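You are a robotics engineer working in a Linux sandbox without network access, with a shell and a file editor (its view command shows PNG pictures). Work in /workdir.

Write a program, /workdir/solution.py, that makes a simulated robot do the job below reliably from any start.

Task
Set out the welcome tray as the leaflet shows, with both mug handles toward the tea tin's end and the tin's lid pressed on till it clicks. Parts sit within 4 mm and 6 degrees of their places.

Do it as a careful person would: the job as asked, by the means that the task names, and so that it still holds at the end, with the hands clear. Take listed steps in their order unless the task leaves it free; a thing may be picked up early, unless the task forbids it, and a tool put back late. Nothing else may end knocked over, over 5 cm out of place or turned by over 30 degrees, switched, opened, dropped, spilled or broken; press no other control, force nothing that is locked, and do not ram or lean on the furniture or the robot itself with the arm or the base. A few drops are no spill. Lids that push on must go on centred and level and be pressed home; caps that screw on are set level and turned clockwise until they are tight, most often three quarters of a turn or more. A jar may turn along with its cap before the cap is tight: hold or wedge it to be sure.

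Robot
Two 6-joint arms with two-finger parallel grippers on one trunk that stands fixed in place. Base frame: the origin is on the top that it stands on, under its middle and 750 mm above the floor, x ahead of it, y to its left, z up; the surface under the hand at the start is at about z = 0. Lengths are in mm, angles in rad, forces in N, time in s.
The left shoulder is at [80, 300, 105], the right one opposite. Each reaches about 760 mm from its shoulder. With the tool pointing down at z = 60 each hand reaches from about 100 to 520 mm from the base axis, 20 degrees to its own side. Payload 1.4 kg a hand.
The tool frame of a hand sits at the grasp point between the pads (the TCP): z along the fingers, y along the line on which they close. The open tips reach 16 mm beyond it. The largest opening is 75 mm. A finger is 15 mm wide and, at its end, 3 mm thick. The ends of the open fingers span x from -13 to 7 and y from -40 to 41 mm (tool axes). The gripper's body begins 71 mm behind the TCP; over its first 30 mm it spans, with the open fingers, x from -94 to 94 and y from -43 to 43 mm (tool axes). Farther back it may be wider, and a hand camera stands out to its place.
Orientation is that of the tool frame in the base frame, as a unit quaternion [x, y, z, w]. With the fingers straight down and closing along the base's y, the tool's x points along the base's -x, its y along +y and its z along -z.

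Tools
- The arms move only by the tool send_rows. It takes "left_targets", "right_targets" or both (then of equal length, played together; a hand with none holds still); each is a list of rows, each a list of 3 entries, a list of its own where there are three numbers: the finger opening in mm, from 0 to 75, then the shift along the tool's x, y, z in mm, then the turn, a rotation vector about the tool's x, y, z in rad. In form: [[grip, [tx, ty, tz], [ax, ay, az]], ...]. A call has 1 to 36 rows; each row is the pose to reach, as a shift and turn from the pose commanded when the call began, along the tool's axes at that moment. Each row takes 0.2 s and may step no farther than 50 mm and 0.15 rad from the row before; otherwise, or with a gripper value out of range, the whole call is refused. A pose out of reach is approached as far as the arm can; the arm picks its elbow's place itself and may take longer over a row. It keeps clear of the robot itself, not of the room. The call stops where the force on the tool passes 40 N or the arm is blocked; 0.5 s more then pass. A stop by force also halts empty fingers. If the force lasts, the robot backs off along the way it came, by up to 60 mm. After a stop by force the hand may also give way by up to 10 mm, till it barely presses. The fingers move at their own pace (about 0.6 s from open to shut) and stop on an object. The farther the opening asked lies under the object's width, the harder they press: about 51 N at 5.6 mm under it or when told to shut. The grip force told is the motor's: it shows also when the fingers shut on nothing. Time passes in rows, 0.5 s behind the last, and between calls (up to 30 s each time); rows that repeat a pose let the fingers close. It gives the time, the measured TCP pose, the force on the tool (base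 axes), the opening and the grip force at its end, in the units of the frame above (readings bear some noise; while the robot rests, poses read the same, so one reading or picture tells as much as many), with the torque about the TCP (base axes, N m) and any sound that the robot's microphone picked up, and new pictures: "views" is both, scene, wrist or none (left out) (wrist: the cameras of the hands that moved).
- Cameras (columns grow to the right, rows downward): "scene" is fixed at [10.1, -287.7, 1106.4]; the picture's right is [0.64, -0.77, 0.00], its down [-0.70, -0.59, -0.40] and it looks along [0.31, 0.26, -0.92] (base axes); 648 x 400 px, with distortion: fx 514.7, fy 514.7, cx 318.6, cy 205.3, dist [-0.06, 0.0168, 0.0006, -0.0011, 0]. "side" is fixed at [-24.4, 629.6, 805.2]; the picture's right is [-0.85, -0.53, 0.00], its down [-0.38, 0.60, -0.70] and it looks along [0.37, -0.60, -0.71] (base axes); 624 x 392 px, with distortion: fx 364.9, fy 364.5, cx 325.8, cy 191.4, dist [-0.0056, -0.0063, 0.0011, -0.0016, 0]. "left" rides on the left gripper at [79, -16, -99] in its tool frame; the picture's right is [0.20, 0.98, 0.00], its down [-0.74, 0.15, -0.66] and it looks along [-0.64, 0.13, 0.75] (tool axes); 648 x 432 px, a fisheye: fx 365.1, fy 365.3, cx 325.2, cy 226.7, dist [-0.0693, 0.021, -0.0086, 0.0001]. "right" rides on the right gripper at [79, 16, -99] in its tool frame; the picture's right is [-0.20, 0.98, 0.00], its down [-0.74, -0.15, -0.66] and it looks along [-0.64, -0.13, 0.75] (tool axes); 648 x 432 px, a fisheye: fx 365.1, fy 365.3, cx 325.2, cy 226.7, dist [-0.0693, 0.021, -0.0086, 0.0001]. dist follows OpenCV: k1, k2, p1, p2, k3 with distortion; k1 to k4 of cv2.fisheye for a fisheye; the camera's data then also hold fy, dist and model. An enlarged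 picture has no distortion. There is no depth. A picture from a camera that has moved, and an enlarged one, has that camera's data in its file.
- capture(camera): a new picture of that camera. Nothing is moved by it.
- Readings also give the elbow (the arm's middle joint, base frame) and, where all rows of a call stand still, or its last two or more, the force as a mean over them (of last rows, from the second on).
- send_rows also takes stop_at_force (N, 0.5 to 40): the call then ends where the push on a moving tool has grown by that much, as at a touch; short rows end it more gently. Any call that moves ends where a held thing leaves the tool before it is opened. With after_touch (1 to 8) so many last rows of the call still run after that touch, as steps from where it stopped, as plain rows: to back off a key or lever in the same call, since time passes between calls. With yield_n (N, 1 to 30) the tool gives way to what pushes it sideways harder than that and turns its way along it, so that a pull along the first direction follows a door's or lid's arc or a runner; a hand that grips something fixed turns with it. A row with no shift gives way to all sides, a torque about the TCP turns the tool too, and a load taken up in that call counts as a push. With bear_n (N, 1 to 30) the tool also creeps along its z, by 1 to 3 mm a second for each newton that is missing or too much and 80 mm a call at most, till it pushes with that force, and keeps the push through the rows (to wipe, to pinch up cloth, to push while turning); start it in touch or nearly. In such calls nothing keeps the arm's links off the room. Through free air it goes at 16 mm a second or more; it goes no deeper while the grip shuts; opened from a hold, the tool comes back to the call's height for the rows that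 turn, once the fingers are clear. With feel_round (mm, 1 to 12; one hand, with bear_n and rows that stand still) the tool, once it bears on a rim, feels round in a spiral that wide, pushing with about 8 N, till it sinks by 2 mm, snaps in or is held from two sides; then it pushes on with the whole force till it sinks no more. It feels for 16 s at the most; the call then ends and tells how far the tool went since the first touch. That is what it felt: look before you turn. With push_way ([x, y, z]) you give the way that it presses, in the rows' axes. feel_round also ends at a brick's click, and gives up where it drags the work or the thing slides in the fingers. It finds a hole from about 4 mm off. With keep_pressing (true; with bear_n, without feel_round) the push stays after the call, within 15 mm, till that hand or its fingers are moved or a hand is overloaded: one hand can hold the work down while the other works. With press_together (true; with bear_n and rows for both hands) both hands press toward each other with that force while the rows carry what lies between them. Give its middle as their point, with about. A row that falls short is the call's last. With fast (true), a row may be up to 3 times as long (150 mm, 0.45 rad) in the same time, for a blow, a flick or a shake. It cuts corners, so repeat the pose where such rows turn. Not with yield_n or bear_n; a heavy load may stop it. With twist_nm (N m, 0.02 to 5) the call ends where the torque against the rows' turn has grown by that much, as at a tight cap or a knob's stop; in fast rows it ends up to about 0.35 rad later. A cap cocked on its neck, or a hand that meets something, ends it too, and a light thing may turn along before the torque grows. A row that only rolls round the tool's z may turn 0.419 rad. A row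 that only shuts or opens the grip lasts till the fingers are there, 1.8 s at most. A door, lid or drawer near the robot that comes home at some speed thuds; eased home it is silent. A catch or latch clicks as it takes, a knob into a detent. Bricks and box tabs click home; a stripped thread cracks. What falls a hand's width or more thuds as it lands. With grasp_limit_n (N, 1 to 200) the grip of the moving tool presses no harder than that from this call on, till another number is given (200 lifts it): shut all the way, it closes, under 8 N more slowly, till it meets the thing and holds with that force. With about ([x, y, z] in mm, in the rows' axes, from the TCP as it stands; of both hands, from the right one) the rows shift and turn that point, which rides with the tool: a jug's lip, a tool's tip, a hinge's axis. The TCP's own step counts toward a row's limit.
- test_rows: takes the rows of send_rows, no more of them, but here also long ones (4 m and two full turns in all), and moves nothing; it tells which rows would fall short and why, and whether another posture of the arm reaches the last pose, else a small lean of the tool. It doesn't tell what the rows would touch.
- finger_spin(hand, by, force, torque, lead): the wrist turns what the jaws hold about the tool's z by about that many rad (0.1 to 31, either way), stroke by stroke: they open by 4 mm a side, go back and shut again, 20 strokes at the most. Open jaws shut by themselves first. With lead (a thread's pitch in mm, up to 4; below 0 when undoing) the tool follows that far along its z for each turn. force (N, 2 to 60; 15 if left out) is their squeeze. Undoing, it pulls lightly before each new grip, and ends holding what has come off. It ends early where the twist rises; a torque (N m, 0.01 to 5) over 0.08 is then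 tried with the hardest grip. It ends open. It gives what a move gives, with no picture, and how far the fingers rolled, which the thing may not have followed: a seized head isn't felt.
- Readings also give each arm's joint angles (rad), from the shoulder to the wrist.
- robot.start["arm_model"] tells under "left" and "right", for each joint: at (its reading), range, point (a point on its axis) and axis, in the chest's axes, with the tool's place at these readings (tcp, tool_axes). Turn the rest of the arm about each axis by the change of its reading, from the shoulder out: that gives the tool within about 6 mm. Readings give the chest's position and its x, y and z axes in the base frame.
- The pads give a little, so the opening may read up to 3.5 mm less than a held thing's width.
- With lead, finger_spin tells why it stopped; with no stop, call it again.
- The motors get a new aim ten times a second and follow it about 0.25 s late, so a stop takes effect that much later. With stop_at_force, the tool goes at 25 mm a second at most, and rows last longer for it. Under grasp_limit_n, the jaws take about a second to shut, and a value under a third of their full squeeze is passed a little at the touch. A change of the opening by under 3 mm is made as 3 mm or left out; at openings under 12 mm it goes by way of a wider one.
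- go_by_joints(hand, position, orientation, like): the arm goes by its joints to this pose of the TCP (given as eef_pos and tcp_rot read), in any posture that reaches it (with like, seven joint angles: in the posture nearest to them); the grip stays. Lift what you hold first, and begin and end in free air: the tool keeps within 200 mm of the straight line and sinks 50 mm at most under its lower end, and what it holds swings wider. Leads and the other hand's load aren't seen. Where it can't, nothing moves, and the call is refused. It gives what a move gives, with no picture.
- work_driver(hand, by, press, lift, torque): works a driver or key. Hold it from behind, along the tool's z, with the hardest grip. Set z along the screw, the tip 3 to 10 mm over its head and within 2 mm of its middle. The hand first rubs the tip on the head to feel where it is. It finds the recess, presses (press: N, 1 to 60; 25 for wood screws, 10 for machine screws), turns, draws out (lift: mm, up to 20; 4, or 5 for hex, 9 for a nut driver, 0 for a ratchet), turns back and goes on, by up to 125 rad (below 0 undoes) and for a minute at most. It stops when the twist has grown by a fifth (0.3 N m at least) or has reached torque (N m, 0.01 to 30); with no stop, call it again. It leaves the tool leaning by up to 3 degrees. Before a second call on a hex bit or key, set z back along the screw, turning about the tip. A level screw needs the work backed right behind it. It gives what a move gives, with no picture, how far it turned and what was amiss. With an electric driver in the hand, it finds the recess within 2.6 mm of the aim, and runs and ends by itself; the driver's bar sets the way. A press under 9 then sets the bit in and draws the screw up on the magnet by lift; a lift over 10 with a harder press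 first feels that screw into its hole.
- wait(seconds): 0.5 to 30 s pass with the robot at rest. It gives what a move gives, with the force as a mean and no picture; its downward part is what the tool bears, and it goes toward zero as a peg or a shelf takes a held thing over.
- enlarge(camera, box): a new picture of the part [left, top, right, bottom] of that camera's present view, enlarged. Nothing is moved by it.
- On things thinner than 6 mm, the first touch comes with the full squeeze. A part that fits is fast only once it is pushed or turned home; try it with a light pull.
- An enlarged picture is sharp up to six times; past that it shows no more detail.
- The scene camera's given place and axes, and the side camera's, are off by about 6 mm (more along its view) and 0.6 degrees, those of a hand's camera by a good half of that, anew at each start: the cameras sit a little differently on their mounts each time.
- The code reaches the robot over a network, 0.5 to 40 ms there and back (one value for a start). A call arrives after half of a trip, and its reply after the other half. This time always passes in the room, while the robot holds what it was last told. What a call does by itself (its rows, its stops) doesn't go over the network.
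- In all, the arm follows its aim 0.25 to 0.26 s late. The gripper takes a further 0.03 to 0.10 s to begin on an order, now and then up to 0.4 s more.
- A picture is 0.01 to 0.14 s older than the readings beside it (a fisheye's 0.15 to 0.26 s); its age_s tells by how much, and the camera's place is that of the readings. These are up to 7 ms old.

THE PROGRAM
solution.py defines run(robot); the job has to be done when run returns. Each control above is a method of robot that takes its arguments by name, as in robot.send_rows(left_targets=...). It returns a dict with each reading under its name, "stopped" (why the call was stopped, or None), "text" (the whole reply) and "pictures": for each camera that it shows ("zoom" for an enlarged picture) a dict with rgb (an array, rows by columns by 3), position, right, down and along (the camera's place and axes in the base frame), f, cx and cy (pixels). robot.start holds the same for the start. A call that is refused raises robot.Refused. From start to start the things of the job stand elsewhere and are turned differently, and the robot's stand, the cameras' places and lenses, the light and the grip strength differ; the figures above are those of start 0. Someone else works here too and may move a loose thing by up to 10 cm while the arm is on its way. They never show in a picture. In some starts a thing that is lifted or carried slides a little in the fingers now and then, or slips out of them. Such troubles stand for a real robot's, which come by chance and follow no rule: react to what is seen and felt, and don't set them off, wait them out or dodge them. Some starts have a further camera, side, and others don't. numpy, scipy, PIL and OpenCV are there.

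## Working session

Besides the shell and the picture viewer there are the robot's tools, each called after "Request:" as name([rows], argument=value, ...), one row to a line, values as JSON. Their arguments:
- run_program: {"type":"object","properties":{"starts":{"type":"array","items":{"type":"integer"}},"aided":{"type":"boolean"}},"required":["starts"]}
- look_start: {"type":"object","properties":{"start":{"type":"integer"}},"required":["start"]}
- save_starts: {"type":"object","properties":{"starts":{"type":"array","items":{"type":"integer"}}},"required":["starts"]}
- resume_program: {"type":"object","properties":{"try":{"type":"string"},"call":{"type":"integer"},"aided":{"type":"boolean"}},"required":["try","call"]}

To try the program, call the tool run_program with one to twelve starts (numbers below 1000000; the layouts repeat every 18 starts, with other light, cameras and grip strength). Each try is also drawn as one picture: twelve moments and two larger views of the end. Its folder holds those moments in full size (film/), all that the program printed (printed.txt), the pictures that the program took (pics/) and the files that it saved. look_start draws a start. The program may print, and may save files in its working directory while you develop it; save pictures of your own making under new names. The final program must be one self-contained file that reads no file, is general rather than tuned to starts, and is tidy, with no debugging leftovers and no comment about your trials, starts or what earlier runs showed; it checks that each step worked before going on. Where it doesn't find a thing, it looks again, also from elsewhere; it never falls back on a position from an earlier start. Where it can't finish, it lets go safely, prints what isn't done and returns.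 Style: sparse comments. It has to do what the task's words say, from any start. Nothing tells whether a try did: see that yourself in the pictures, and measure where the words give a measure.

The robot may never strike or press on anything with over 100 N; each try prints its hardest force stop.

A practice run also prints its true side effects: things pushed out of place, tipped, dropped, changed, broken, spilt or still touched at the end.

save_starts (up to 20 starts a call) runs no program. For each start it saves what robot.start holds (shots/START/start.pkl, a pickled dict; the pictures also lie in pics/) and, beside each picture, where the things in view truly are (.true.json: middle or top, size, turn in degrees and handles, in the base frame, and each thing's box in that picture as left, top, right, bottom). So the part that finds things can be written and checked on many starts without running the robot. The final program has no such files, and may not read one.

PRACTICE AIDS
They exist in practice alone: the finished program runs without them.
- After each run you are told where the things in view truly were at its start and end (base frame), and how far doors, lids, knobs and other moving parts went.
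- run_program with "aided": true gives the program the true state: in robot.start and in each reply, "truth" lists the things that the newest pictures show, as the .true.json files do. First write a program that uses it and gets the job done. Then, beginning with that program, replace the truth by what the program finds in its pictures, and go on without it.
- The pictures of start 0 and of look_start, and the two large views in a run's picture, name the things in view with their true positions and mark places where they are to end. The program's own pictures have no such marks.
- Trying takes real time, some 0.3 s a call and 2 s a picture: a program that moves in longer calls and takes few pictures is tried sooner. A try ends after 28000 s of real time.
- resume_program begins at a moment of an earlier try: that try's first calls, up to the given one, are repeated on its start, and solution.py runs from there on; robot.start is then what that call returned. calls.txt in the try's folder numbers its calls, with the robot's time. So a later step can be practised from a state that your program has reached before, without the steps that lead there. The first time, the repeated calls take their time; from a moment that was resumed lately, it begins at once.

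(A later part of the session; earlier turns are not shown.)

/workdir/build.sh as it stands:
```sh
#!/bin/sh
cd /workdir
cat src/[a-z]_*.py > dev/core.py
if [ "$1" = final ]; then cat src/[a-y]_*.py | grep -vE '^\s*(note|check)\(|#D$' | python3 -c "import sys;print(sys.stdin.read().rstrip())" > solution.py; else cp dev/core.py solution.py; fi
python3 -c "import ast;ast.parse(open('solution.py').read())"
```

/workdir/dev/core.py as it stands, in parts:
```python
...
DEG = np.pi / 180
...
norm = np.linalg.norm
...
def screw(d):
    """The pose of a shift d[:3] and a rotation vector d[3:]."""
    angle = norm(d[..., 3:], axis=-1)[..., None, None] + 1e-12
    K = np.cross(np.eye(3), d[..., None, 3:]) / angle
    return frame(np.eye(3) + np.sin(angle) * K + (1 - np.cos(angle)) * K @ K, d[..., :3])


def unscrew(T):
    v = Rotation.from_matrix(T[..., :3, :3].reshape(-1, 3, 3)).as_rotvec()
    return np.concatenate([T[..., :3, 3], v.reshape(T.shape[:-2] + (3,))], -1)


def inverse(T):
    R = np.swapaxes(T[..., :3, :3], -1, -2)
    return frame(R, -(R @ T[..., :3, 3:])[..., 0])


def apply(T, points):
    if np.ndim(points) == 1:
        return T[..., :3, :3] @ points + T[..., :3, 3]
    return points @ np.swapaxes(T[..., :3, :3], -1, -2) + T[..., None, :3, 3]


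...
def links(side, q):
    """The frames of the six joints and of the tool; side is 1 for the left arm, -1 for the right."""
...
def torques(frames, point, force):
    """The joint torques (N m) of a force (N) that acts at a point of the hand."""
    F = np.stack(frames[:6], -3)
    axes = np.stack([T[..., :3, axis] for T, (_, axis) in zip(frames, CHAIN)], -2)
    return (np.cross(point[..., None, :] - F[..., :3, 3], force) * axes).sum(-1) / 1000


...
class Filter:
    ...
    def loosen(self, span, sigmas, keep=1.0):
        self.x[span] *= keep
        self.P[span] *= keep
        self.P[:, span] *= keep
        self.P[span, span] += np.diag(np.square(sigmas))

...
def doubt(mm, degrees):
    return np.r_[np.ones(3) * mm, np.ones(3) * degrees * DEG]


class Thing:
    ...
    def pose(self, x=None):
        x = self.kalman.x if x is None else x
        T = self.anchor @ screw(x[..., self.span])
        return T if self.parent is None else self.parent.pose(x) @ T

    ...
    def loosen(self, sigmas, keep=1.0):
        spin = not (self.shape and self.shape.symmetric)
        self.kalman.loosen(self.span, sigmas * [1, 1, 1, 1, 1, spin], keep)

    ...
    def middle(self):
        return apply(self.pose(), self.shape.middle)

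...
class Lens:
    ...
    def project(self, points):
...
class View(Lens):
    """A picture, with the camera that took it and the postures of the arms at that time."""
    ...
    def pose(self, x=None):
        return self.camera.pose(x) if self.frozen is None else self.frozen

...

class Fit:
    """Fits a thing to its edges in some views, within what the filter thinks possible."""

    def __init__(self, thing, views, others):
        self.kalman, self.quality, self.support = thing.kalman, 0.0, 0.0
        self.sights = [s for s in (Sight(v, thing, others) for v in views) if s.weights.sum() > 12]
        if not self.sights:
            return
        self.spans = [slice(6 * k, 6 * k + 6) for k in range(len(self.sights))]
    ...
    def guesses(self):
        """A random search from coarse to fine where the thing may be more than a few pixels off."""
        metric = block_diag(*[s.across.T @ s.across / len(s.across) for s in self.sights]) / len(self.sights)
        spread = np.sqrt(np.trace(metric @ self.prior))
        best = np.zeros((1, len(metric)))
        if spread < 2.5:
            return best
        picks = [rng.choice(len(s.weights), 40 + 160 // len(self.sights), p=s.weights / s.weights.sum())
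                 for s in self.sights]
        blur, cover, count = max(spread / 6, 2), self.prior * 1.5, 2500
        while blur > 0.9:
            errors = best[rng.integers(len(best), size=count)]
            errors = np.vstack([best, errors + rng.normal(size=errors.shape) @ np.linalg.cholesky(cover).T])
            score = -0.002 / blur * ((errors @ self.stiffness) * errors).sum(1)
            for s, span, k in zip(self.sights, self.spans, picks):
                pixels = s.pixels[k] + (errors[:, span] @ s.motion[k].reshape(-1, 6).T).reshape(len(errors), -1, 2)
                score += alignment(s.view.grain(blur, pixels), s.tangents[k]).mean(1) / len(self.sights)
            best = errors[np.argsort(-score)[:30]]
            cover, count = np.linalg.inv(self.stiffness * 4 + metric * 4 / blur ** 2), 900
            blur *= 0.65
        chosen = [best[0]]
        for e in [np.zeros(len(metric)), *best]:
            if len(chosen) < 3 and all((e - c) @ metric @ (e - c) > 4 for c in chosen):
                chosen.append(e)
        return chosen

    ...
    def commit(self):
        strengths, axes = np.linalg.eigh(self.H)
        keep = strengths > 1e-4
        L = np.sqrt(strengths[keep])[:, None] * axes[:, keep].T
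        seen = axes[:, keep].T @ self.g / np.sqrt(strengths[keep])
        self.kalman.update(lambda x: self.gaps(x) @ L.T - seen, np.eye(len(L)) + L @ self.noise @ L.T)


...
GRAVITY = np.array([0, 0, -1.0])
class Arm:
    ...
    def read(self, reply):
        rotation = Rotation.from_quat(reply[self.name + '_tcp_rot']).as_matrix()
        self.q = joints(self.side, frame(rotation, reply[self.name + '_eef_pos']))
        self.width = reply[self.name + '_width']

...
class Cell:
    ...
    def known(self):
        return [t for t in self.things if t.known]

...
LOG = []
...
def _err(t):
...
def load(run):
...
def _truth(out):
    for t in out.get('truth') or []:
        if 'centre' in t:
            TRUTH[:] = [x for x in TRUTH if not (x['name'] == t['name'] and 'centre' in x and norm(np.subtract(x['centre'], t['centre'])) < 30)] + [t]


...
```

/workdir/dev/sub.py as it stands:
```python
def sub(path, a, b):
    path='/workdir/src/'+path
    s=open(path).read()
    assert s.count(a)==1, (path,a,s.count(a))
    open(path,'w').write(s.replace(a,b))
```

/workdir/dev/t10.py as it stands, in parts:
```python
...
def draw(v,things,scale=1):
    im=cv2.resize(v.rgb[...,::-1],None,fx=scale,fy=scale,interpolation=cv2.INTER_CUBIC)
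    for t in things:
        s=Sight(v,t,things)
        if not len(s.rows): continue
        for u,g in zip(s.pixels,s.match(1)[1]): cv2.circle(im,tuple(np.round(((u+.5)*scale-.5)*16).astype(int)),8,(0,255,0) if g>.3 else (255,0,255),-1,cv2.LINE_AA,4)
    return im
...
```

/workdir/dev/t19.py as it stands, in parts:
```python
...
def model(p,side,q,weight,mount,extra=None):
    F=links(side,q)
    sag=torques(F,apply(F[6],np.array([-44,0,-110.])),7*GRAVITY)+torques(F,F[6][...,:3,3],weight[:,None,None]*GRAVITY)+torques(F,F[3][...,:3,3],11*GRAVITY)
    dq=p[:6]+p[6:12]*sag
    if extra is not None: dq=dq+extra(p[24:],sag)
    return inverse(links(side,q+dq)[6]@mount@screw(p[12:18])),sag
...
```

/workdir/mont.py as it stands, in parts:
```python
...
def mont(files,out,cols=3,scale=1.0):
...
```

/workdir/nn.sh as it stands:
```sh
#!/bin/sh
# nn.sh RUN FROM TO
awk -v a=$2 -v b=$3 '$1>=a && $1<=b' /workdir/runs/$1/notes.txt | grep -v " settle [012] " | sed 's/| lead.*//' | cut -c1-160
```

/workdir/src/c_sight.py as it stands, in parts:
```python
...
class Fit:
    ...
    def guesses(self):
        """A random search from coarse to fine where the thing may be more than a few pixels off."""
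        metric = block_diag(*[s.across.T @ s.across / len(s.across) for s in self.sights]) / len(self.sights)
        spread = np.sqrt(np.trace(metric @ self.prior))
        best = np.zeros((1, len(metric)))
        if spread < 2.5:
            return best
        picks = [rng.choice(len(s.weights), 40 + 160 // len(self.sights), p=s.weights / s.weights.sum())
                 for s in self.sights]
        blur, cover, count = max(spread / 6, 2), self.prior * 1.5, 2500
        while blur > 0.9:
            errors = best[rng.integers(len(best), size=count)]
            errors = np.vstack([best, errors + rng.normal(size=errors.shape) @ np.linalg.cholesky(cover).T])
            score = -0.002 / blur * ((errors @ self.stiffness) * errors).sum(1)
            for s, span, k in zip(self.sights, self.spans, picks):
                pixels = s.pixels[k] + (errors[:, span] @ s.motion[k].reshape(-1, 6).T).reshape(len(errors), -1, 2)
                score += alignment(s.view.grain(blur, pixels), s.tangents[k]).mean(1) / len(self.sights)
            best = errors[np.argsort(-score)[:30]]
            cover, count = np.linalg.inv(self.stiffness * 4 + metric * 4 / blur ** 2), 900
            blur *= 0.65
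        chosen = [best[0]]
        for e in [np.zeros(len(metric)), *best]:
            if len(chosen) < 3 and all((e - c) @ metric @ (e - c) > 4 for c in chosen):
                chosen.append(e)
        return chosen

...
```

View /workdir/v/a.png

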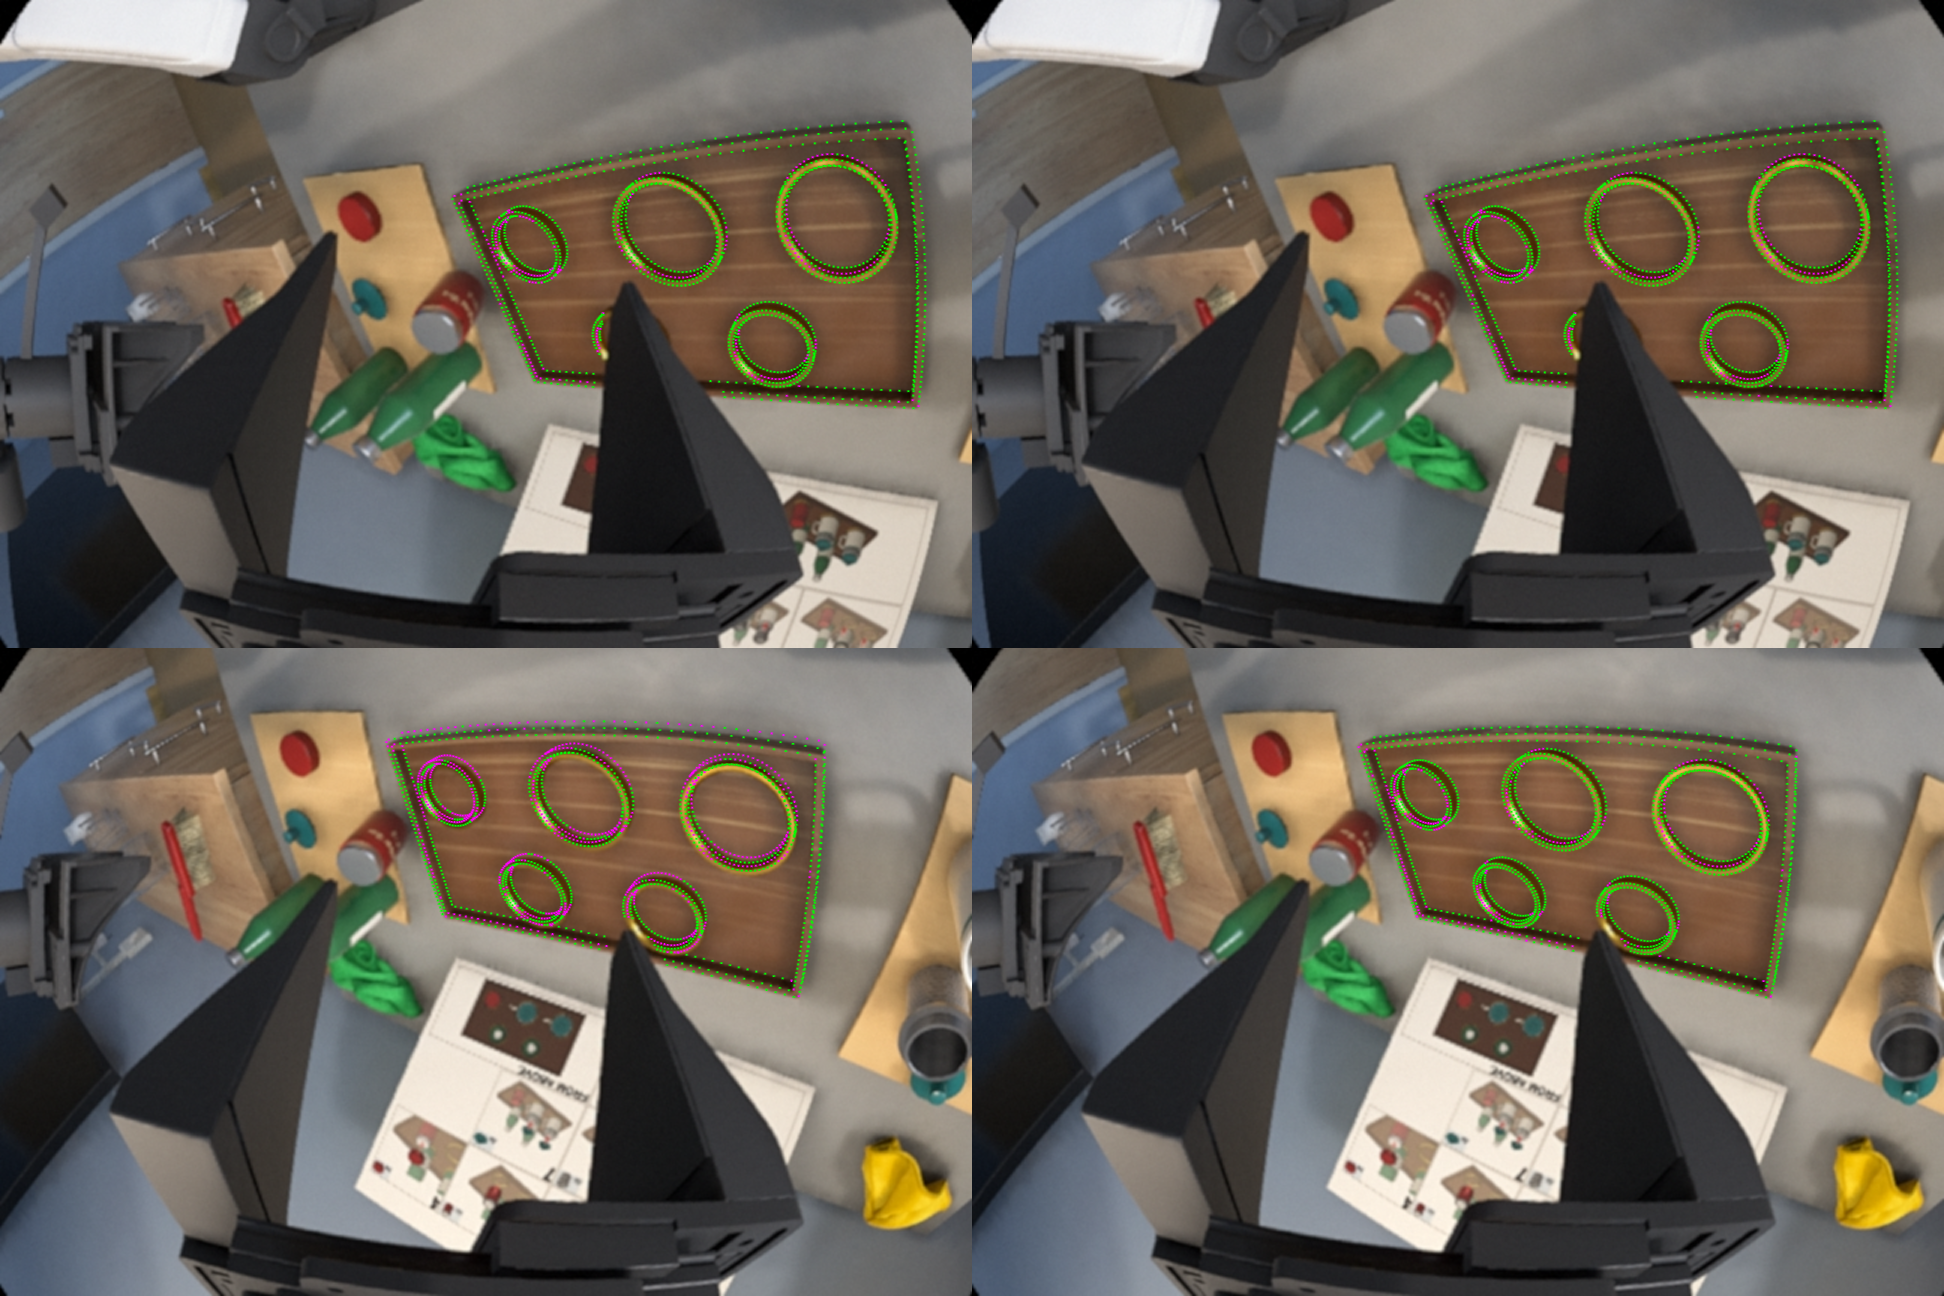

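```bash
cd /workdir && cat > dev/t22.py <<'E'
exec(open('dev/t19.py').read().split('for f in sorted')[0])
tot={}
for f in sorted(glob.glob('dev/cal_*.pkl')):
    rows=pickle.load(open(f,'rb'))
    for name,side in (('left',1),('right',-1)):
        R_=[r for r in rows if r['arm']==name and abs(r['force'][2]-r['weight'])<.5]
        keep=[];
        for r in R_:
            if not keep or np.abs(r['q']-keep[-1]['q']).max()>0.02: keep.append(r)
        R_=keep
        if len(R_)<12: continue
        q=np.array([r['q'] for r in R_]);w=np.array([r['weight'] for r in R_]);way=np.array([r['way'] for r in R_]);T=np.array([r['T'] for r in R_])
        W=np.array([np.linalg.cholesky(np.linalg.inv(r['cov']+np.diag(doubt(.3,.05)**2))).T for r in R_])
        mount,tray=R_[-1]['mount'],R_[-1]['tray'];b=-0.002*way*[1,0,0,0,0,0]
        for label,extra,sig in (('base',lambda e,s:b,[]),('gain',lambda e,s:b+e*(q-q.mean(0)),[.5*DEG]*6),('sign',lambda e,s:b+e*np.tanh(s/.05),[.3*DEG]*6),
                                ('sign45',lambda e,s:b+.002*np.tanh(s/.03)*[0,0,0,1,1,0],[]),('h2',lambda e,s:b+e[:6]*np.sin(2*q)+e[6:]*np.cos(2*q),[.3*DEG]*12),('mount',lambda e,s:b,[])):
            S=np.r_[np.array([1.5,1.5,1.5,4,4,4,.01,.3,.3,1.5,1.5,1.5])*DEG,doubt(3.5,3 if label=='mount' else .3),doubt(8,.5),sig]
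            def r(p,raw=False):
                P,sag=model(p,side,q,w,mount,extra)
                d=unscrew(inverse(T)@P@tray@screw(p[18:24]))
                if raw: return d,sag
                return np.r_[np.einsum('nij,nj->ni',W,d).ravel(),p/S]
            s=least_squares(r,np.zeros(len(S)),x_scale=S,loss='soft_l1',f_scale=2)
            tot.setdefault(label,[]).append(round(s.cost))
            if label=='base': print(f[8:-4],name,len(R_),'off',s.x[:6]/DEG,'give',(s.x[6:12]/DEG).round(2).tolist(),'tray tilt',s.x[21:23]/DEG)
            if label in('gain',): print('      gain',(s.x[24:]/DEG).round(2).tolist())
for k,v in tot.items(): print(k,v,sum(v))
E
python3 dev/t22.py
```

```text
015_start13 left 21 off [ 0.7 -0.8  0.9 -3.8  0.9  6.2] give [-0.0, 0.17, -0.13, -0.08, 1.97, -0.62] tray tilt [-0.   0.1]
      gain [0.16, 3.62, 0.05, -0.01, -0.19, 0.05]
015_start13 right 16 off [ 0.2  1.1  0.4 -1.4 -1.  -2.5] give [0.0, 0.07, -0.02, 0.39, 1.47, 0.09] tray tilt [1.4 0.6]
      gain [0.15, 0.13, -0.09, -0.32, -0.28, -0.04]
015_start14 left 12 off [ 1.5  0.1 -0.2  0.8  3.1 -0.1] give [-0.0, 0.12, 0.16, 0.05, 1.14, 0.04] tray tilt [-0.6 -0.1]
      gain [0.13, 0.28, -0.14, -0.35, -0.17, -0.08]
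015_start14 right 21 off [ 0.8  0.2 -0.5  0.7 -0.3 -3.2] give [0.0, 0.14, 0.03, 0.12, 1.12, 0.09] tray tilt [-0.7  0. ]
      gain [-0.01, 1.15, -0.16, -0.17, -0.33, -0.07]
015_start15 left 30 off [-1.   0.   0.4 -3.8 -1.   2.9] give [-0.0, 0.09, 0.0, 0.42, 0.98, -0.32] tray tilt [-0.4 -0.4]
      gain [0.09, 0.26, -0.1, -0.32, 0.15, -0.02]
015_start15 right 29 off [-0.6  0.   0.3  2.9  0.9 -1.1] give [0.0, 0.1, 0.01, 0.88, 1.26, 0.46] tray tilt [-0.6  0.2]
      gain [-0.06, 0.15, 0.08, -0.02, 0.15, 0.07]
015_start2 left 14 off [ 1.1  0.5 -0.3  0.2  1.3  1.8] give [0.0, 0.17, 0.18, 0.16, 1.33, -0.4] tray tilt [ 1.3 -0.3]
      gain [0.11, 0.74, -0.21, -0.59, -0.51, -0.14]
015_start2 right 12 off [ 0.  -1.1  1.9 -3.3 -0.7  1.1] give [0.0, 0.13, -0.11, 0.43, 0.16, 0.62] tray tilt [ 0.3 -0.1]
      gain [0.11, 0.21, -0.09, -0.18, -0.19, 0.04]
015_start3 left 33 off [ 0.4  0.1 -0.3  5.1 -0.1  1. ] give [0.0, 0.07, 0.07, 0.36, 1.3, -0.41] tray tilt [-0.5  0.2]
      gain [0.1, 0.06, -0.08, -0.02, -0.03, -0.07]
015_start3 right 23 off [ 0.5 -0.1 -0.7  1.3 -0.2  1. ] give [-0.0, 0.11, 0.18, 0.04, 0.79, -0.3] tray tilt [-0.5  0.1]
      gain [0.03, 0.78, -0.2, -0.73, -0.2, -0.04]
015_start5 left 30 off [-0.2  0.1  0.1 -2.6 -0.4  0.8] give [-0.0, 0.08, 0.02, 0.45, 1.66, 0.05] tray tilt [-0.6 -0.1]
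      gain [-0.04, 0.31, -0.1, -0.37, -0.2, -0.01]
015_start5 right 19 off [-1.  -0.1 -0.4  2.5 -2.3 -0. ] give [0.0, 0.04, 0.13, 0.03, 0.44, 0.02] tray tilt [-0.3  0.4]
      gain [-0.11, 0.04, 0.02, -0.18, -0.08, -0.09]
015_start9 right 17 off [ 1.   0.7 -0.   2.3  2.1 -2.1] give [0.0, 0.04, 0.04, -0.03, 0.57, 0.75] tray tilt [-1.2  0.5]
      gain [0.03, 0.07, 0.08, -0.13, -0.05, 0.03]
base [134, 25, 26, 54, 53, 38, 46, 14, 52, 59, 45, 30, 21] 597
gain [108, 22, 21, 46, 50, 36, 32, 13, 41, 46, 42, 27, 20] 504
sign [125, 24, 26, 50, 40, 36, 41, 14, 49, 50, 45, 29, 21] 550
sign45 [127, 24, 27, 52, 41, 44, 42, 19, 52, 53, 51, 29, 24] 585
h2 [66, 20, 18, 26, 42, 33, 28, 13, 38, 33, 35, 25, 18] 395
mount [133, 25, 26, 54, 53, 38, 46, 14, 52, 59, 45, 30, 21] 596
```

```bash
cd /workdir && cat > dev/t22.py <<'E'
from t10 import *
from scipy.optimize import least_squares
import glob
def model(p,side,q,weight,mount,way,o):
    F=links(side,q)
    sag=torques(F,apply(F[6],np.array(o.get('com',[-44,0,-110.]))*[1,side,1]),7*GRAVITY)+torques(F,F[6][...,:3,3],weight[:,None,None]*GRAVITY)+torques(F,F[3][...,:3,3],o.get('w',11)*GRAVITY)*o.get('mask',[1,1,1,0,0,0])+torques(F,F[2][...,:3,3],o.get('e',0)*GRAVITY)*[1,1,0,0,0,0]
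    dq=p[:6]+(p[6:12]+np.array([0,.1,.05,.3,1.1,0])*DEG)*sag-0.002*way*[1,0,0,0,0,0]+np.array(o.get('bl',0))*np.tanh(sag/o.get('s',.05))
    return inverse(links(side,q+dq)[6]@mount@screw(p[12:18])),sag
tot={}
opts=eval(sys.argv[1])
for f in sorted(glob.glob('dev/cal_*.pkl')):
    rows=pickle.load(open(f,'rb'))
    for name,side in (('left',1),('right',-1)):
        R_=[r for r in rows if r['arm']==name and abs(r['force'][2]-r['weight'])<.5]
        keep=[];
        for r in R_:
            if not keep or np.abs(r['q']-keep[-1]['q']).max()>0.02: keep.append(r)
        R_=keep
        if len(R_)<12: continue
        q=np.array([r['q'] for r in R_]);w=np.array([r['weight'] for r in R_]);way=np.array([r['way'] for r in R_]);T=np.array([r['T'] for r in R_])
        W=np.array([np.linalg.cholesky(np.linalg.inv(r['cov']+np.diag(doubt(.3,.05)**2))).T for r in R_])
        mount,tray=R_[-1]['mount'],R_[-1]['tray']
        for o in opts:
            S=np.r_[np.array([1.5,1.5,1.5,4,4,4,.01,.1,.15,.5,.8,.5])*DEG,doubt(3.5,.3),doubt(8,.5)]
            def r(p,raw=False):
                P,sag=model(p,side,q,w,mount,way,o)
                d=unscrew(inverse(T)@P@tray@screw(p[18:24]))
                if raw: return d,sag
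                return np.r_[np.einsum('nij,nj->ni',W,d).ravel(),p/S]
            s=least_squares(r,np.zeros(len(S)),x_scale=S,loss='soft_l1',f_scale=2)
            tot.setdefault(str(o),[]).append((round(s.cost),s.x[6:12]/DEG))
for k,v in tot.items(): print(k,[c for c,_ in v],sum(c for c,_ in v),np.mean([g for _,g in v],0).round(2).tolist(),np.std([g for _,g in v],0).round(2).tolist())
E
python3 dev/t22.py "[dict(mask=1),{},dict(e=10),dict(e=20),dict(e=40),dict(e=20,bl=[0,.002,.002,0,0,0],s=.5),dict(e=20,bl=[0,0,0,.002,.002,0]),dict(e=20,com=[-35,0,-110.]),dict(e=20,com=[-44,0,-90.])]"
```

```text
{'mask': 1} [134, 25, 26, 54, 53, 39, 46, 15, 52, 59, 45, 31, 22] 601 [0.0, 0.0, -0.01, -0.03, 0.07, 0.01] [0.0, 0.04, 0.08, 0.22, 0.39, 0.22]
{} [135, 25, 26, 54, 53, 40, 46, 16, 52, 59, 45, 31, 23] 605 [0.0, 0.0, -0.01, -0.03, 0.08, 0.0] [0.0, 0.04, 0.08, 0.21, 0.39, 0.03]
{'e': 10} [133, 25, 26, 53, 53, 40, 46, 15, 52, 60, 45, 31, 23] 602 [-0.0, -0.03, 0.02, -0.02, 0.09, 0.0] [0.0, 0.03, 0.08, 0.21, 0.38, 0.03]
{'e': 20} [133, 25, 26, 53, 53, 40, 47, 15, 52, 61, 45, 31, 23] 604 [-0.0, -0.05, 0.03, -0.02, 0.1, 0.0] [0.0, 0.02, 0.08, 0.21, 0.38, 0.03]
{'e': 40} [133, 25, 26, 52, 53, 40, 47, 15, 52, 61, 45, 31, 23] 603 [-0.0, -0.07, 0.04, -0.01, 0.11, 0.0] [0.0, 0.01, 0.08, 0.21, 0.38, 0.03]
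{'e': 20, 'bl': [0, 0.002, 0.002, 0, 0, 0], 's': 0.5} [131, 28, 26, 44, 56, 47, 52, 15, 55, 63, 47, 34, 23] 621 [-0.0, -0.06, 0.03, 0.02, 0.1, 0.0] [0.0, 0.02, 0.08, 0.21, 0.39, 0.03]
{'e': 20, 'bl': [0, 0, 0, 0.002, 0.002, 0]} [129, 24, 27, 51, 43, 42, 43, 18, 50, 56, 48, 31, 25] 587 [0.0, -0.05, 0.03, -0.05, -0.68, 0.0] [0.0, 0.02, 0.08, 0.18, 0.35, 0.02]
{'e': 20, 'com': [-35, 0, -110.0]} [135, 26, 25, 50, 53, 38, 45, 15, 53, 61, 44, 31, 23] 599 [-0.0, -0.05, 0.02, -0.02, 0.1, 0.15] [0.0, 0.02, 0.08, 0.21, 0.36, 0.2]
{'e': 20, 'com': [-44, 0, -90.0]} [133, 24, 26, 53, 53, 39, 46, 15, 52, 60, 44, 31, 23] 599 [-0.0, -0.05, 0.03, -0.04, -0.16, 0.0] [0.0, 0.02, 0.08, 0.18, 0.3, 0.03]
```

```bash
cd /workdir && cp dev/core.py dev/core_015.py && python3 - <<'E'
import sys;sys.path.insert(0,'dev')
from sub import sub
sub('c_sight.py','''        spread = np.sqrt(np.trace(metric @ self.prior))
        best = np.zeros((1, len(metric)))
        if spread < 2.5:
            return best
''','''        spread = np.sqrt(np.trace(metric @ self.prior))
        best = np.zeros((1, len(metric)))
        if spread < LEAST:
            return best
''')
sub('c_sight.py','self.prior * 1.5, 2500','self.prior * COVER, 2500')
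sub('c_sight.py','class Fit:','LEAST, COVER = 2.5, 1.5\nclass Fit:')
E
./build.sh; cat > dev/t23.py <<'E'
from t10 import *
opts=eval(sys.argv[1]);res=[]
for run in sys.argv[2:]:
    start,L,ST=load(run);core.LOG[:]=L
    for c in sorted(ST):
        if c>130: break
        j,V=pickle.loads(ST[c])
        if not V or V[0].camera.kind=='scene': continue
        for t in j.known():
            if t.kind=='leaflet': continue
            row=[]
            for o in opts:
                core.LEAST,core.COVER=o;t0=time.process_time()
                f=Fit(t,V[:1],j.known())
                if f.support<60: break
                row.append((f.quality,time.process_time()-t0,f.error))
            if len(row)==len(opts):
                res.append([r[:2] for r in row])
                q=[r[0] for r in row]
                if max(q)-min(q)>.04: print(run,c,t.kind,np.round(q,2).tolist(),[round(norm(r[2][:3]),1) for r in row])
res=np.array(res);print(len(res),res.mean(0).round(3).tolist())
E
(python3 dev/t23.py "[(2.5,1.5),(1,1.5),(1,3),(0,5)]" 015_start14 015_start2 015_start3 > /tmp/a.txt & python3 dev/t23.py "[(2.5,1.5),(1,1.5),(1,3),(0,5)]" 015_start13 015_start17 015_start9 >/tmp/b.txt; wait); cat /tmp/a.txt /tmp/b.txt
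```

```text
015_start14 11 tray [0.51, 0.7, 0.7, 0.7] [np.float64(2.9), np.float64(4.6), np.float64(4.6), np.float64(4.6)]
015_start14 17 tray [0.52, 0.66, 0.67, 0.67] [np.float64(3.0), np.float64(14.3), np.float64(14.3), np.float64(14.3)]
015_start14 17 board [0.31, 0.71, 0.71, 0.71] [np.float64(4.3), np.float64(18.2), np.float64(18.2), np.float64(18.2)]
015_start14 20 board [0.47, 0.7, 0.64, 0.7] [np.float64(2.2), np.float64(14.1), np.float64(14.1), np.float64(14.1)]
015_start14 23 tray [0.22, 0.53, 0.54, 0.54] [np.float64(8.4), np.float64(21.4), np.float64(21.6), np.float64(21.6)]
015_start14 23 board [0.32, 0.43, 0.59, 0.59] [np.float64(6.6), np.float64(14.2), np.float64(21.5), np.float64(21.5)]
015_start14 36 tray [0.5, 0.63, 0.63, 0.63] [np.float64(3.9), np.float64(5.8), np.float64(5.8), np.float64(5.8)]
015_start14 46 board [0.33, 0.44, 0.72, 0.72] [np.float64(4.0), np.float64(10.7), np.float64(17.2), np.float64(17.2)]
015_start14 49 tray [0.09, 0.28, 0.43, 0.47] [np.float64(3.8), np.float64(17.5), np.float64(22.9), np.float64(25.4)]
015_start14 49 board [0.39, 0.39, 0.39, 0.74] [np.float64(5.5), np.float64(5.6), np.float64(5.4), np.float64(23.3)]
015_start14 52 tray [0.31, 0.65, 0.66, 0.65] [np.float64(3.6), np.float64(11.2), np.float64(11.2), np.float64(11.3)]
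015_start14 52 tin [0.32, 0.5, 0.5, 0.5] [np.float64(7.8), np.float64(11.5), np.float64(11.5), np.float64(11.5)]
015_start14 66 tray [0.55, 0.79, 0.79, 0.79] [np.float64(2.1), np.float64(7.2), np.float64(7.2), np.float64(7.2)]
015_start14 66 board [0.43, 0.74, 0.73, 0.73] [np.float64(5.5), np.float64(14.2), np.float64(14.2), np.float64(14.2)]
015_start14 69 board [0.41, 0.41, 0.7, 0.7] [np.float64(4.5), np.float64(5.0), np.float64(15.4), np.float64(15.4)]
015_start14 101 tray [0.42, 0.62, 0.62, 0.62] [np.float64(4.3), np.float64(8.2), np.float64(8.2), np.float64(8.2)]
015_start2 18 board [0.34, 0.61, 0.61, 0.61] [np.float64(5.7), np.float64(10.6), np.float64(10.6), np.float64(10.6)]
015_start2 21 tray [0.12, 0.57, 0.57, 0.57] [np.float64(1.8), np.float64(19.8), np.float64(19.9), np.float64(19.9)]
015_start2 21 board [0.07, 0.53, 0.54, 0.54] [np.float64(3.3), np.float64(16.1), np.float64(16.2), np.float64(16.3)]
015_start2 24 tray [0.28, 0.58, 0.58, 0.57] [np.float64(2.9), np.float64(17.1), np.float64(17.1), np.float64(17.1)]
015_start2 24 board [0.03, 0.76, 0.76, 0.76] [np.float64(0.8), np.float64(14.7), np.float64(14.7), np.float64(14.7)]
015_start2 47 board [0.06, 0.82, 0.81, 0.81] [np.float64(1.4), np.float64(11.6), np.float64(11.6), np.float64(11.6)]
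015_start2 47 mug [0.47, 0.63, 0.63, 0.63] [np.float64(5.7), np.float64(4.3), np.float64(4.3), np.float64(4.3)]
015_start2 50 tray [0.48, 0.75, 0.75, 0.75] [np.float64(3.2), np.float64(10.5), np.float64(10.5), np.float64(10.4)]
015_start2 50 board [0.35, 0.69, 0.69, 0.69] [np.float64(5.0), np.float64(10.7), np.float64(10.7), np.float64(10.7)]
015_start2 50 mug [0.32, 0.6, 0.6, 0.6] [np.float64(2.3), np.float64(6.2), np.float64(6.2), np.float64(6.2)]
015_start2 50 infuser [0.21, 0.54, 0.54, 0.54] [np.float64(4.0), np.float64(9.1), np.float64(9.1), np.float64(9.1)]
015_start2 60 board [0.65, 0.76, 0.75, 0.76] [np.float64(1.6), np.float64(2.3), np.float64(2.3), np.float64(2.4)]
015_start2 63 mug [0.36, 0.44, 0.44, 0.44] [np.float64(2.5), np.float64(3.8), np.float64(3.8), np.float64(3.7)]
015_start2 63 mug [0.35, 0.44, 0.44, 0.45] [np.float64(0.4), np.float64(4.4), np.float64(4.5), np.float64(4.5)]
015_start2 67 board [0.44, 0.74, 0.74, 0.74] [np.float64(4.3), np.float64(7.8), np.float64(7.8), np.float64(7.8)]
015_start2 67 mug [0.48, 0.71, 0.71, 0.71] [np.float64(3.4), np.float64(5.2), np.float64(5.2), np.float64(5.2)]
015_start2 67 infuser [0.27, 0.58, 0.58, 0.57] [np.float64(3.6), np.float64(5.7), np.float64(5.7), np.float64(5.6)]
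015_start2 70 board [0.41, 0.41, 0.78, 0.78] [np.float64(4.6), np.float64(4.7), np.float64(12.0), np.float64(12.0)]
015_start2 70 mug [0.3, 0.77, 0.77, 0.77] [np.float64(1.3), np.float64(5.4), np.float64(5.4), np.float64(5.4)]
015_start2 70 mug [0.31, 0.64, 0.64, 0.64] [np.float64(1.4), np.float64(5.3), np.float64(5.3), np.float64(5.3)]
015_start2 70 infuser [0.15, 0.66, 0.66, 0.66] [np.float64(2.9), np.float64(8.9), np.float64(8.9), np.float64(8.9)]
015_start2 83 mug [0.36, 0.48, 0.48, 0.48] [np.float64(1.3), np.float64(4.1), np.float64(4.1), np.float64(4.1)]
015_start3 18 tray [0.65, 0.83, 0.83, 0.83] [np.float64(3.5), np.float64(6.5), np.float64(6.5), np.float64(6.5)]
015_start3 23 tray [0.4, 0.66, 0.66, 0.66] [np.float64(3.6), np.float64(8.7), np.float64(8.7), np.float64(8.7)]
015_start3 42 tray [0.48, 0.7, 0.7, 0.7] [np.float64(3.6), np.float64(9.6), np.float64(9.6), np.float64(9.6)]
253 [[0.591, 0.059], [0.633, 0.121], [0.638, 0.118], [0.64, 0.142]]
015_start13 33 tray [0.62, 0.79, 0.79, 0.79] [np.float64(3.5), np.float64(3.7), np.float64(3.7), np.float64(3.7)]
015_start13 37 tray [0.54, 0.82, 0.82, 0.82] [np.float64(1.3), np.float64(3.2), np.float64(3.2), np.float64(3.2)]
015_start13 43 tray [0.53, 0.73, 0.73, 0.73] [np.float64(2.5), np.float64(3.7), np.float64(3.7), np.float64(3.7)]
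015_start13 63 tray [0.17, 0.59, 0.59, 0.59] [np.float64(1.0), np.float64(8.9), np.float64(8.9), np.float64(8.9)]
015_start13 63 board [0.2, 0.77, 0.77, 0.77] [np.float64(4.1), np.float64(15.6), np.float64(15.6), np.float64(15.6)]
015_start13 68 bottle [0.08, 0.56, 0.56, 0.56] [np.float64(2.0), np.float64(7.2), np.float64(7.2), np.float64(7.2)]
015_start17 62 mug [0.48, 0.48, 0.48, 0.39] [np.float64(4.0), np.float64(3.9), np.float64(4.2), np.float64(3.6)]
015_start17 68 mug [0.39, 0.49, 0.48, 0.49] [np.float64(2.1), np.float64(2.3), np.float64(2.3), np.float64(2.3)]
015_start17 72 mug [0.46, 0.46, 0.42, 0.42] [np.float64(2.3), np.float64(2.4), np.float64(2.5), np.float64(2.5)]
015_start17 106 tray [0.41, 0.62, 0.62, 0.62] [np.float64(1.8), np.float64(3.6), np.float64(3.6), np.float64(3.6)]
015_start17 106 board [0.45, 0.61, 0.61, 0.61] [np.float64(3.3), np.float64(5.0), np.float64(5.0), np.float64(5.0)]
015_start17 113 bottle [0.23, 0.5, 0.5, 0.5] [np.float64(4.7), np.float64(9.5), np.float64(9.5), np.float64(9.5)]
015_start9 18 tray [0.3, 0.77, 0.77, 0.77] [np.float64(2.3), np.float64(8.9), np.float64(8.9), np.float64(8.9)]
015_start9 21 board [0.59, 0.67, 0.67, 0.67] [np.float64(1.4), np.float64(1.6), np.float64(1.6), np.float64(1.6)]
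015_start9 28 board [0.6, 0.62, 0.58, 0.63] [np.float64(39.9), np.float64(39.8), np.float64(40.1), np.float64(39.8)]
015_start9 38 tray [0.41, 0.7, 0.7, 0.7] [np.float64(2.7), np.float64(5.8), np.float64(5.8), np.float64(5.8)]
015_start9 41 tray [0.23, 0.61, 0.6, 0.61] [np.float64(3.1), np.float64(10.9), np.float64(10.9), np.float64(10.9)]
257 [[0.558, 0.059], [0.575, 0.098], [0.574, 0.094], [0.574, 0.132]]
```

```bash
cd /workdir && python3 - <<'E'
import sys;sys.path.insert(0,'dev')
from sub import sub
sub('c_sight.py','LEAST, COVER = 2.5, 1.5\n','')
sub('c_sight.py','spread < LEAST','spread < 0.8')
sub('c_sight.py','self.prior * COVER','self.prior * 4')
sub('c_sight.py','where the thing may be more than a few pixels off','where the thing may be more than a pixel or two off')
E
./build.sh; ./nn.sh 015_start17 0 500 | grep -E "tin lid|TROUBLE" | head -40; ./nn.sh 015_start9 0 500 | grep -B6 -A2 -E "GONE" | head -40
```

```text
43 found tin lid 0.6 False [60. 60.]
43 survey tin lid true [261.0, -380.0, 14.0] 15 err [ 2.4 -0.8 -5.1] -10.1
48 follow tin lid 0.5 14 2
63 follow tin lid 0.0 0 3
63 UNSEEN tin lid true [261.0, -380.0, 14.0] 15 err [ 2.6 -0.5 -5. ] -10.0
92 follow tin lid 0.42 52 2
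107 follow tin lid 0.48 42 3
135 follow tin lid 0.54 81 2
151 follow tin lid 0.54 90 3
172 plan tin lid 17.9 right direct [  0.  -13.8 143.3  46.3  12.1 -92.6] 2
177 follow tin lid 0.41 112 2
180 follow tin lid 0.39 113 1
180 approach tin lid true [261.0, -380.0, 14.0] 15 err [ 2.3 -2.3 -1. ] -7.8 
189 follow tin lid 0.27 105 1
189 TROUBLE the tin lid is not between the fingers
191 plan tin lid 9.4 right direct [-22.  -19.8 143.2  39.6  12.   49.9] 4
196 follow tin lid 0.27 90 2
196 GONE tin lid MISSING
216 follow tin lid 0.46 165 2
216 released tin lid true [302.0, -66.0, 79.0] 0 err [-1.8  0.6  0.7] 0.9 | miss [-0.8  0.2  0.9] 0.5 0.0 | host [-1.2 -0.5  0.8] 0.4 
224 STOP/SOUND None snap
224 press 21 [-0.4  0.4 -5.4]
226 plan mug 2.9 left direct [  8.8 -13.8 125.3  56.7   9.9  35.8] 7
231 follow infuser lid 0.26 94 2
231 GONE infuser lid MISSING
231 follow mug 0.62 268 2
231 follow mug 0.66 391 2
```

```bash
cd /workdir && cat > dev/t24.py <<'E'
from t10 import *
run,kind=sys.argv[1:3]
start,L,ST=load(run);ims=[]
for c in map(int,sys.argv[3].split(',')):
    core.LOG[:]=L[:c]
    for _,_,o in L[:c]: core._truth(o)
    for sig in eval(sys.argv[4]):
        j,V=pickle.loads(ST[c])
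        if V[0].camera.kind=='scene' and c-1 in ST:
            V=[View(list(L[v.index][2]['pictures'].values())[0],next(a for a in j.arms if a.name==v.camera.kind).camera,{a:(a.q,a.width) for a in j.arms}) for v in pickle.loads(ST[c-1])[1]]+V
        ts=[t for t in j.things if t.kind==kind];t=ts[int(sys.argv[5]) if len(sys.argv)>5 else 0];t.known=True
        t.loosen(doubt(*sig));f=Fit(t,V,j.known());f.commit()
        print(c,sig,round(f.quality,2),round(f.support),[round(Fit(t,[v],j.known()).quality,2) for v in V],*core._err(t))
        for v in V:
            p=v.project(apply(inverse(v.pose()),t.middle()));im=draw(v,[t],3);x,y=(np.clip(p,60,v.size-60)*3).astype(int);ims.append(im[y-180:y+180,x-180:x+180])
mont(ims,'v/a.png',6,.8)
E
python3 dev/t24.py 015_start17 "tin lid" 177,180,189,196 "[(1,.1),(2,3),(4,8)]"
```

```text
177 (1, 0.1) 0.4 114 [np.float64(0.42), 0.0] true [261.0, -380.0, 14.0] 15 err [ 2.9 -2.2 -1.2] -8.6
177 (2, 3) 0.54 97 [np.float64(0.53), 0.0] true [261.0, -380.0, 14.0] 15 err [ 2.8 -3.5 -0.9] -5.4
177 (4, 8) 0.58 96 [np.float64(0.59), 0.0] true [261.0, -380.0, 14.0] 15 err [ 2.6 -3.7  0.6] -3.0
180 (1, 0.1) 0.37 115 [np.float64(0.39)] true [261.0, -380.0, 14.0] 15 err [ 2.2 -2.3 -0.2] -8.7
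180 (2, 3) 0.54 98 [np.float64(0.55)] true [261.0, -380.0, 14.0] 15 err [ 2.1 -3.4 -0.6] -2.9
180 (4, 8) 0.55 98 [np.float64(0.55)] true [261.0, -380.0, 14.0] 15 err [ 1.8 -3.4  0.1] -2.2
189 (1, 0.1) 0.28 107 [np.float64(0.28)] true [261.0, -380.0, 14.0] 15 err [ 1.  -2.8 -1.9] -7.7
189 (2, 3) 0.47 111 [np.float64(0.49)] true [261.0, -380.0, 14.0] 15 err [ 0.9 -3.7 -2.4] -2.0
189 (4, 8) 0.48 111 [np.float64(0.49)] true [261.0, -380.0, 14.0] 15 err [ 0.7 -3.6 -2.7] -0.3
196 (1, 0.1) 0.27 90 [np.float64(0.27), 0.0] true [262.0, -380.0, 14.0] 15 err [-1.7 -2.7 -3.1] -7.0
196 (2, 3) 0.28 90 [np.float64(0.27), 0.0] true [262.0, -380.0, 14.0] 15 err [-2.4 -2.6 -2.8] -5.8
196 (4, 8) 0.49 98 [np.float64(0.5), 0.0] true [262.0, -380.0, 14.0] 15 err [-0.5 -3.9  0.1] -0.5
```

View /workdir/v/a.png

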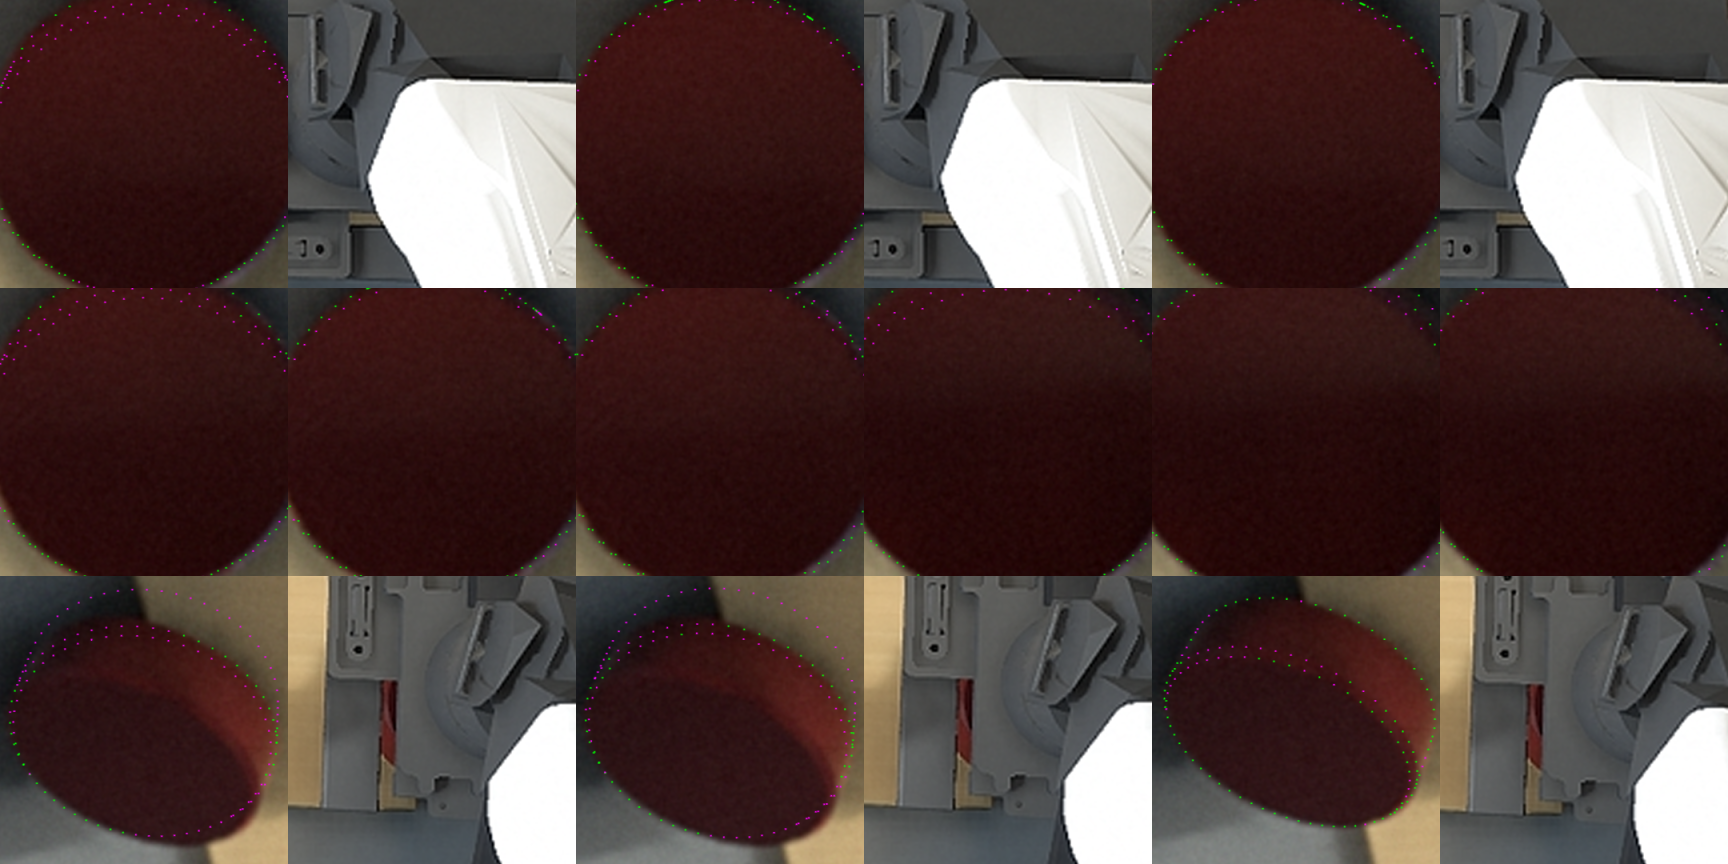

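```bash
cd /workdir && python3 dev/t24.py 015_start9 "infuser lid" 231 "[(1,.1),(2,3),(4,8)]" 1;  python3 dev/t24.py 015_start9 "infuser lid" 231 "[(1,.1),(2,3),(4,8)]" 0;  ./nn.sh 015_start9 0 231 | grep "infuser lid"
```

```text
231 (1, 0.1) 0.27 94 [np.float64(0.62), np.float64(0.15)] true [460.0, 379.0, 24.0] 0 err [-2.  1. -1.] 0.1
231 (2, 3) 0.27 92 [np.float64(0.6), np.float64(0.16)] true [460.0, 379.0, 24.0] 0 err [-2.3  0.9 -1.2] 1.5
231 (4, 8) 0.28 94 [np.float64(0.59), np.float64(0.16)] true [460.0, 379.0, 24.0] 0 err [-2.5  1.  -1.3] 2.3
45 found infuser lid 0.7 False [70. 70. 70. 51. 50.]
45 found infuser lid 0.51 False [70. 70. 70. 51. 50.]
45 survey infuser lid true [355.0, -325.0, 24.0] 0 err [-0.4 -2.3 -2.1] 0.2
45 survey infuser lid true [460.0, 379.0, 24.0] 0 err [-1.8  1.3 -0.6] 0.1
50 follow infuser lid 0.71 44 2
65 follow infuser lid 0.54 79 3
94 follow infuser lid 0.67 77 2
109 follow infuser lid 0.61 93 3
137 follow infuser lid 0.62 112 2
152 follow infuser lid 0.63 166 3
178 follow infuser lid 0.38 130 2
192 follow infuser lid 0.39 156 3
231 follow infuser lid 0.26 94 2
231 GONE infuser lid MISSINGTraceback (most recent call last):
  File "/workdir/dev/t24.py", line 12, in <module>
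    t.loosen(doubt(*sig));f=Fit(t,V,j.known());f.commit()
                                               ~~~~~~~~^^
  File "/workdir/dev/core.py", line 661, in commit
    strengths, axes = np.linalg.eigh(self.H)
                                     ^^^^^^
AttributeError: 'Fit' object has no attribute 'H'
```

```bash
cd /workdir && python3 dev/t24.py 015_start9 "infuser lid" 231 "[(1,.1)]" 1; cp v/a.png v/b.png; python3 dev/t24.py 015_start9 "infuser lid" 178 "[(1,.1)]" 0; python3 -c "
import cv2,numpy as np
a,b=cv2.imread('v/a.png'),cv2.imread('v/b.png');cv2.imwrite('v/a.png',np.hstack([b[:,:576],a[:,:576]]))"
```

```text
231 (1, 0.1) 0.27 94 [np.float64(0.62), np.float64(0.15)] true [460.0, 379.0, 24.0] 0 err [-2.  1. -1.] 0.1
178 (1, 0.1) 0.38 130 [np.float64(0.46), np.float64(0.08)] true [355.0, -325.0, 24.0] 0 err [ 0.3 -0.6 -1.3] 0.3
```

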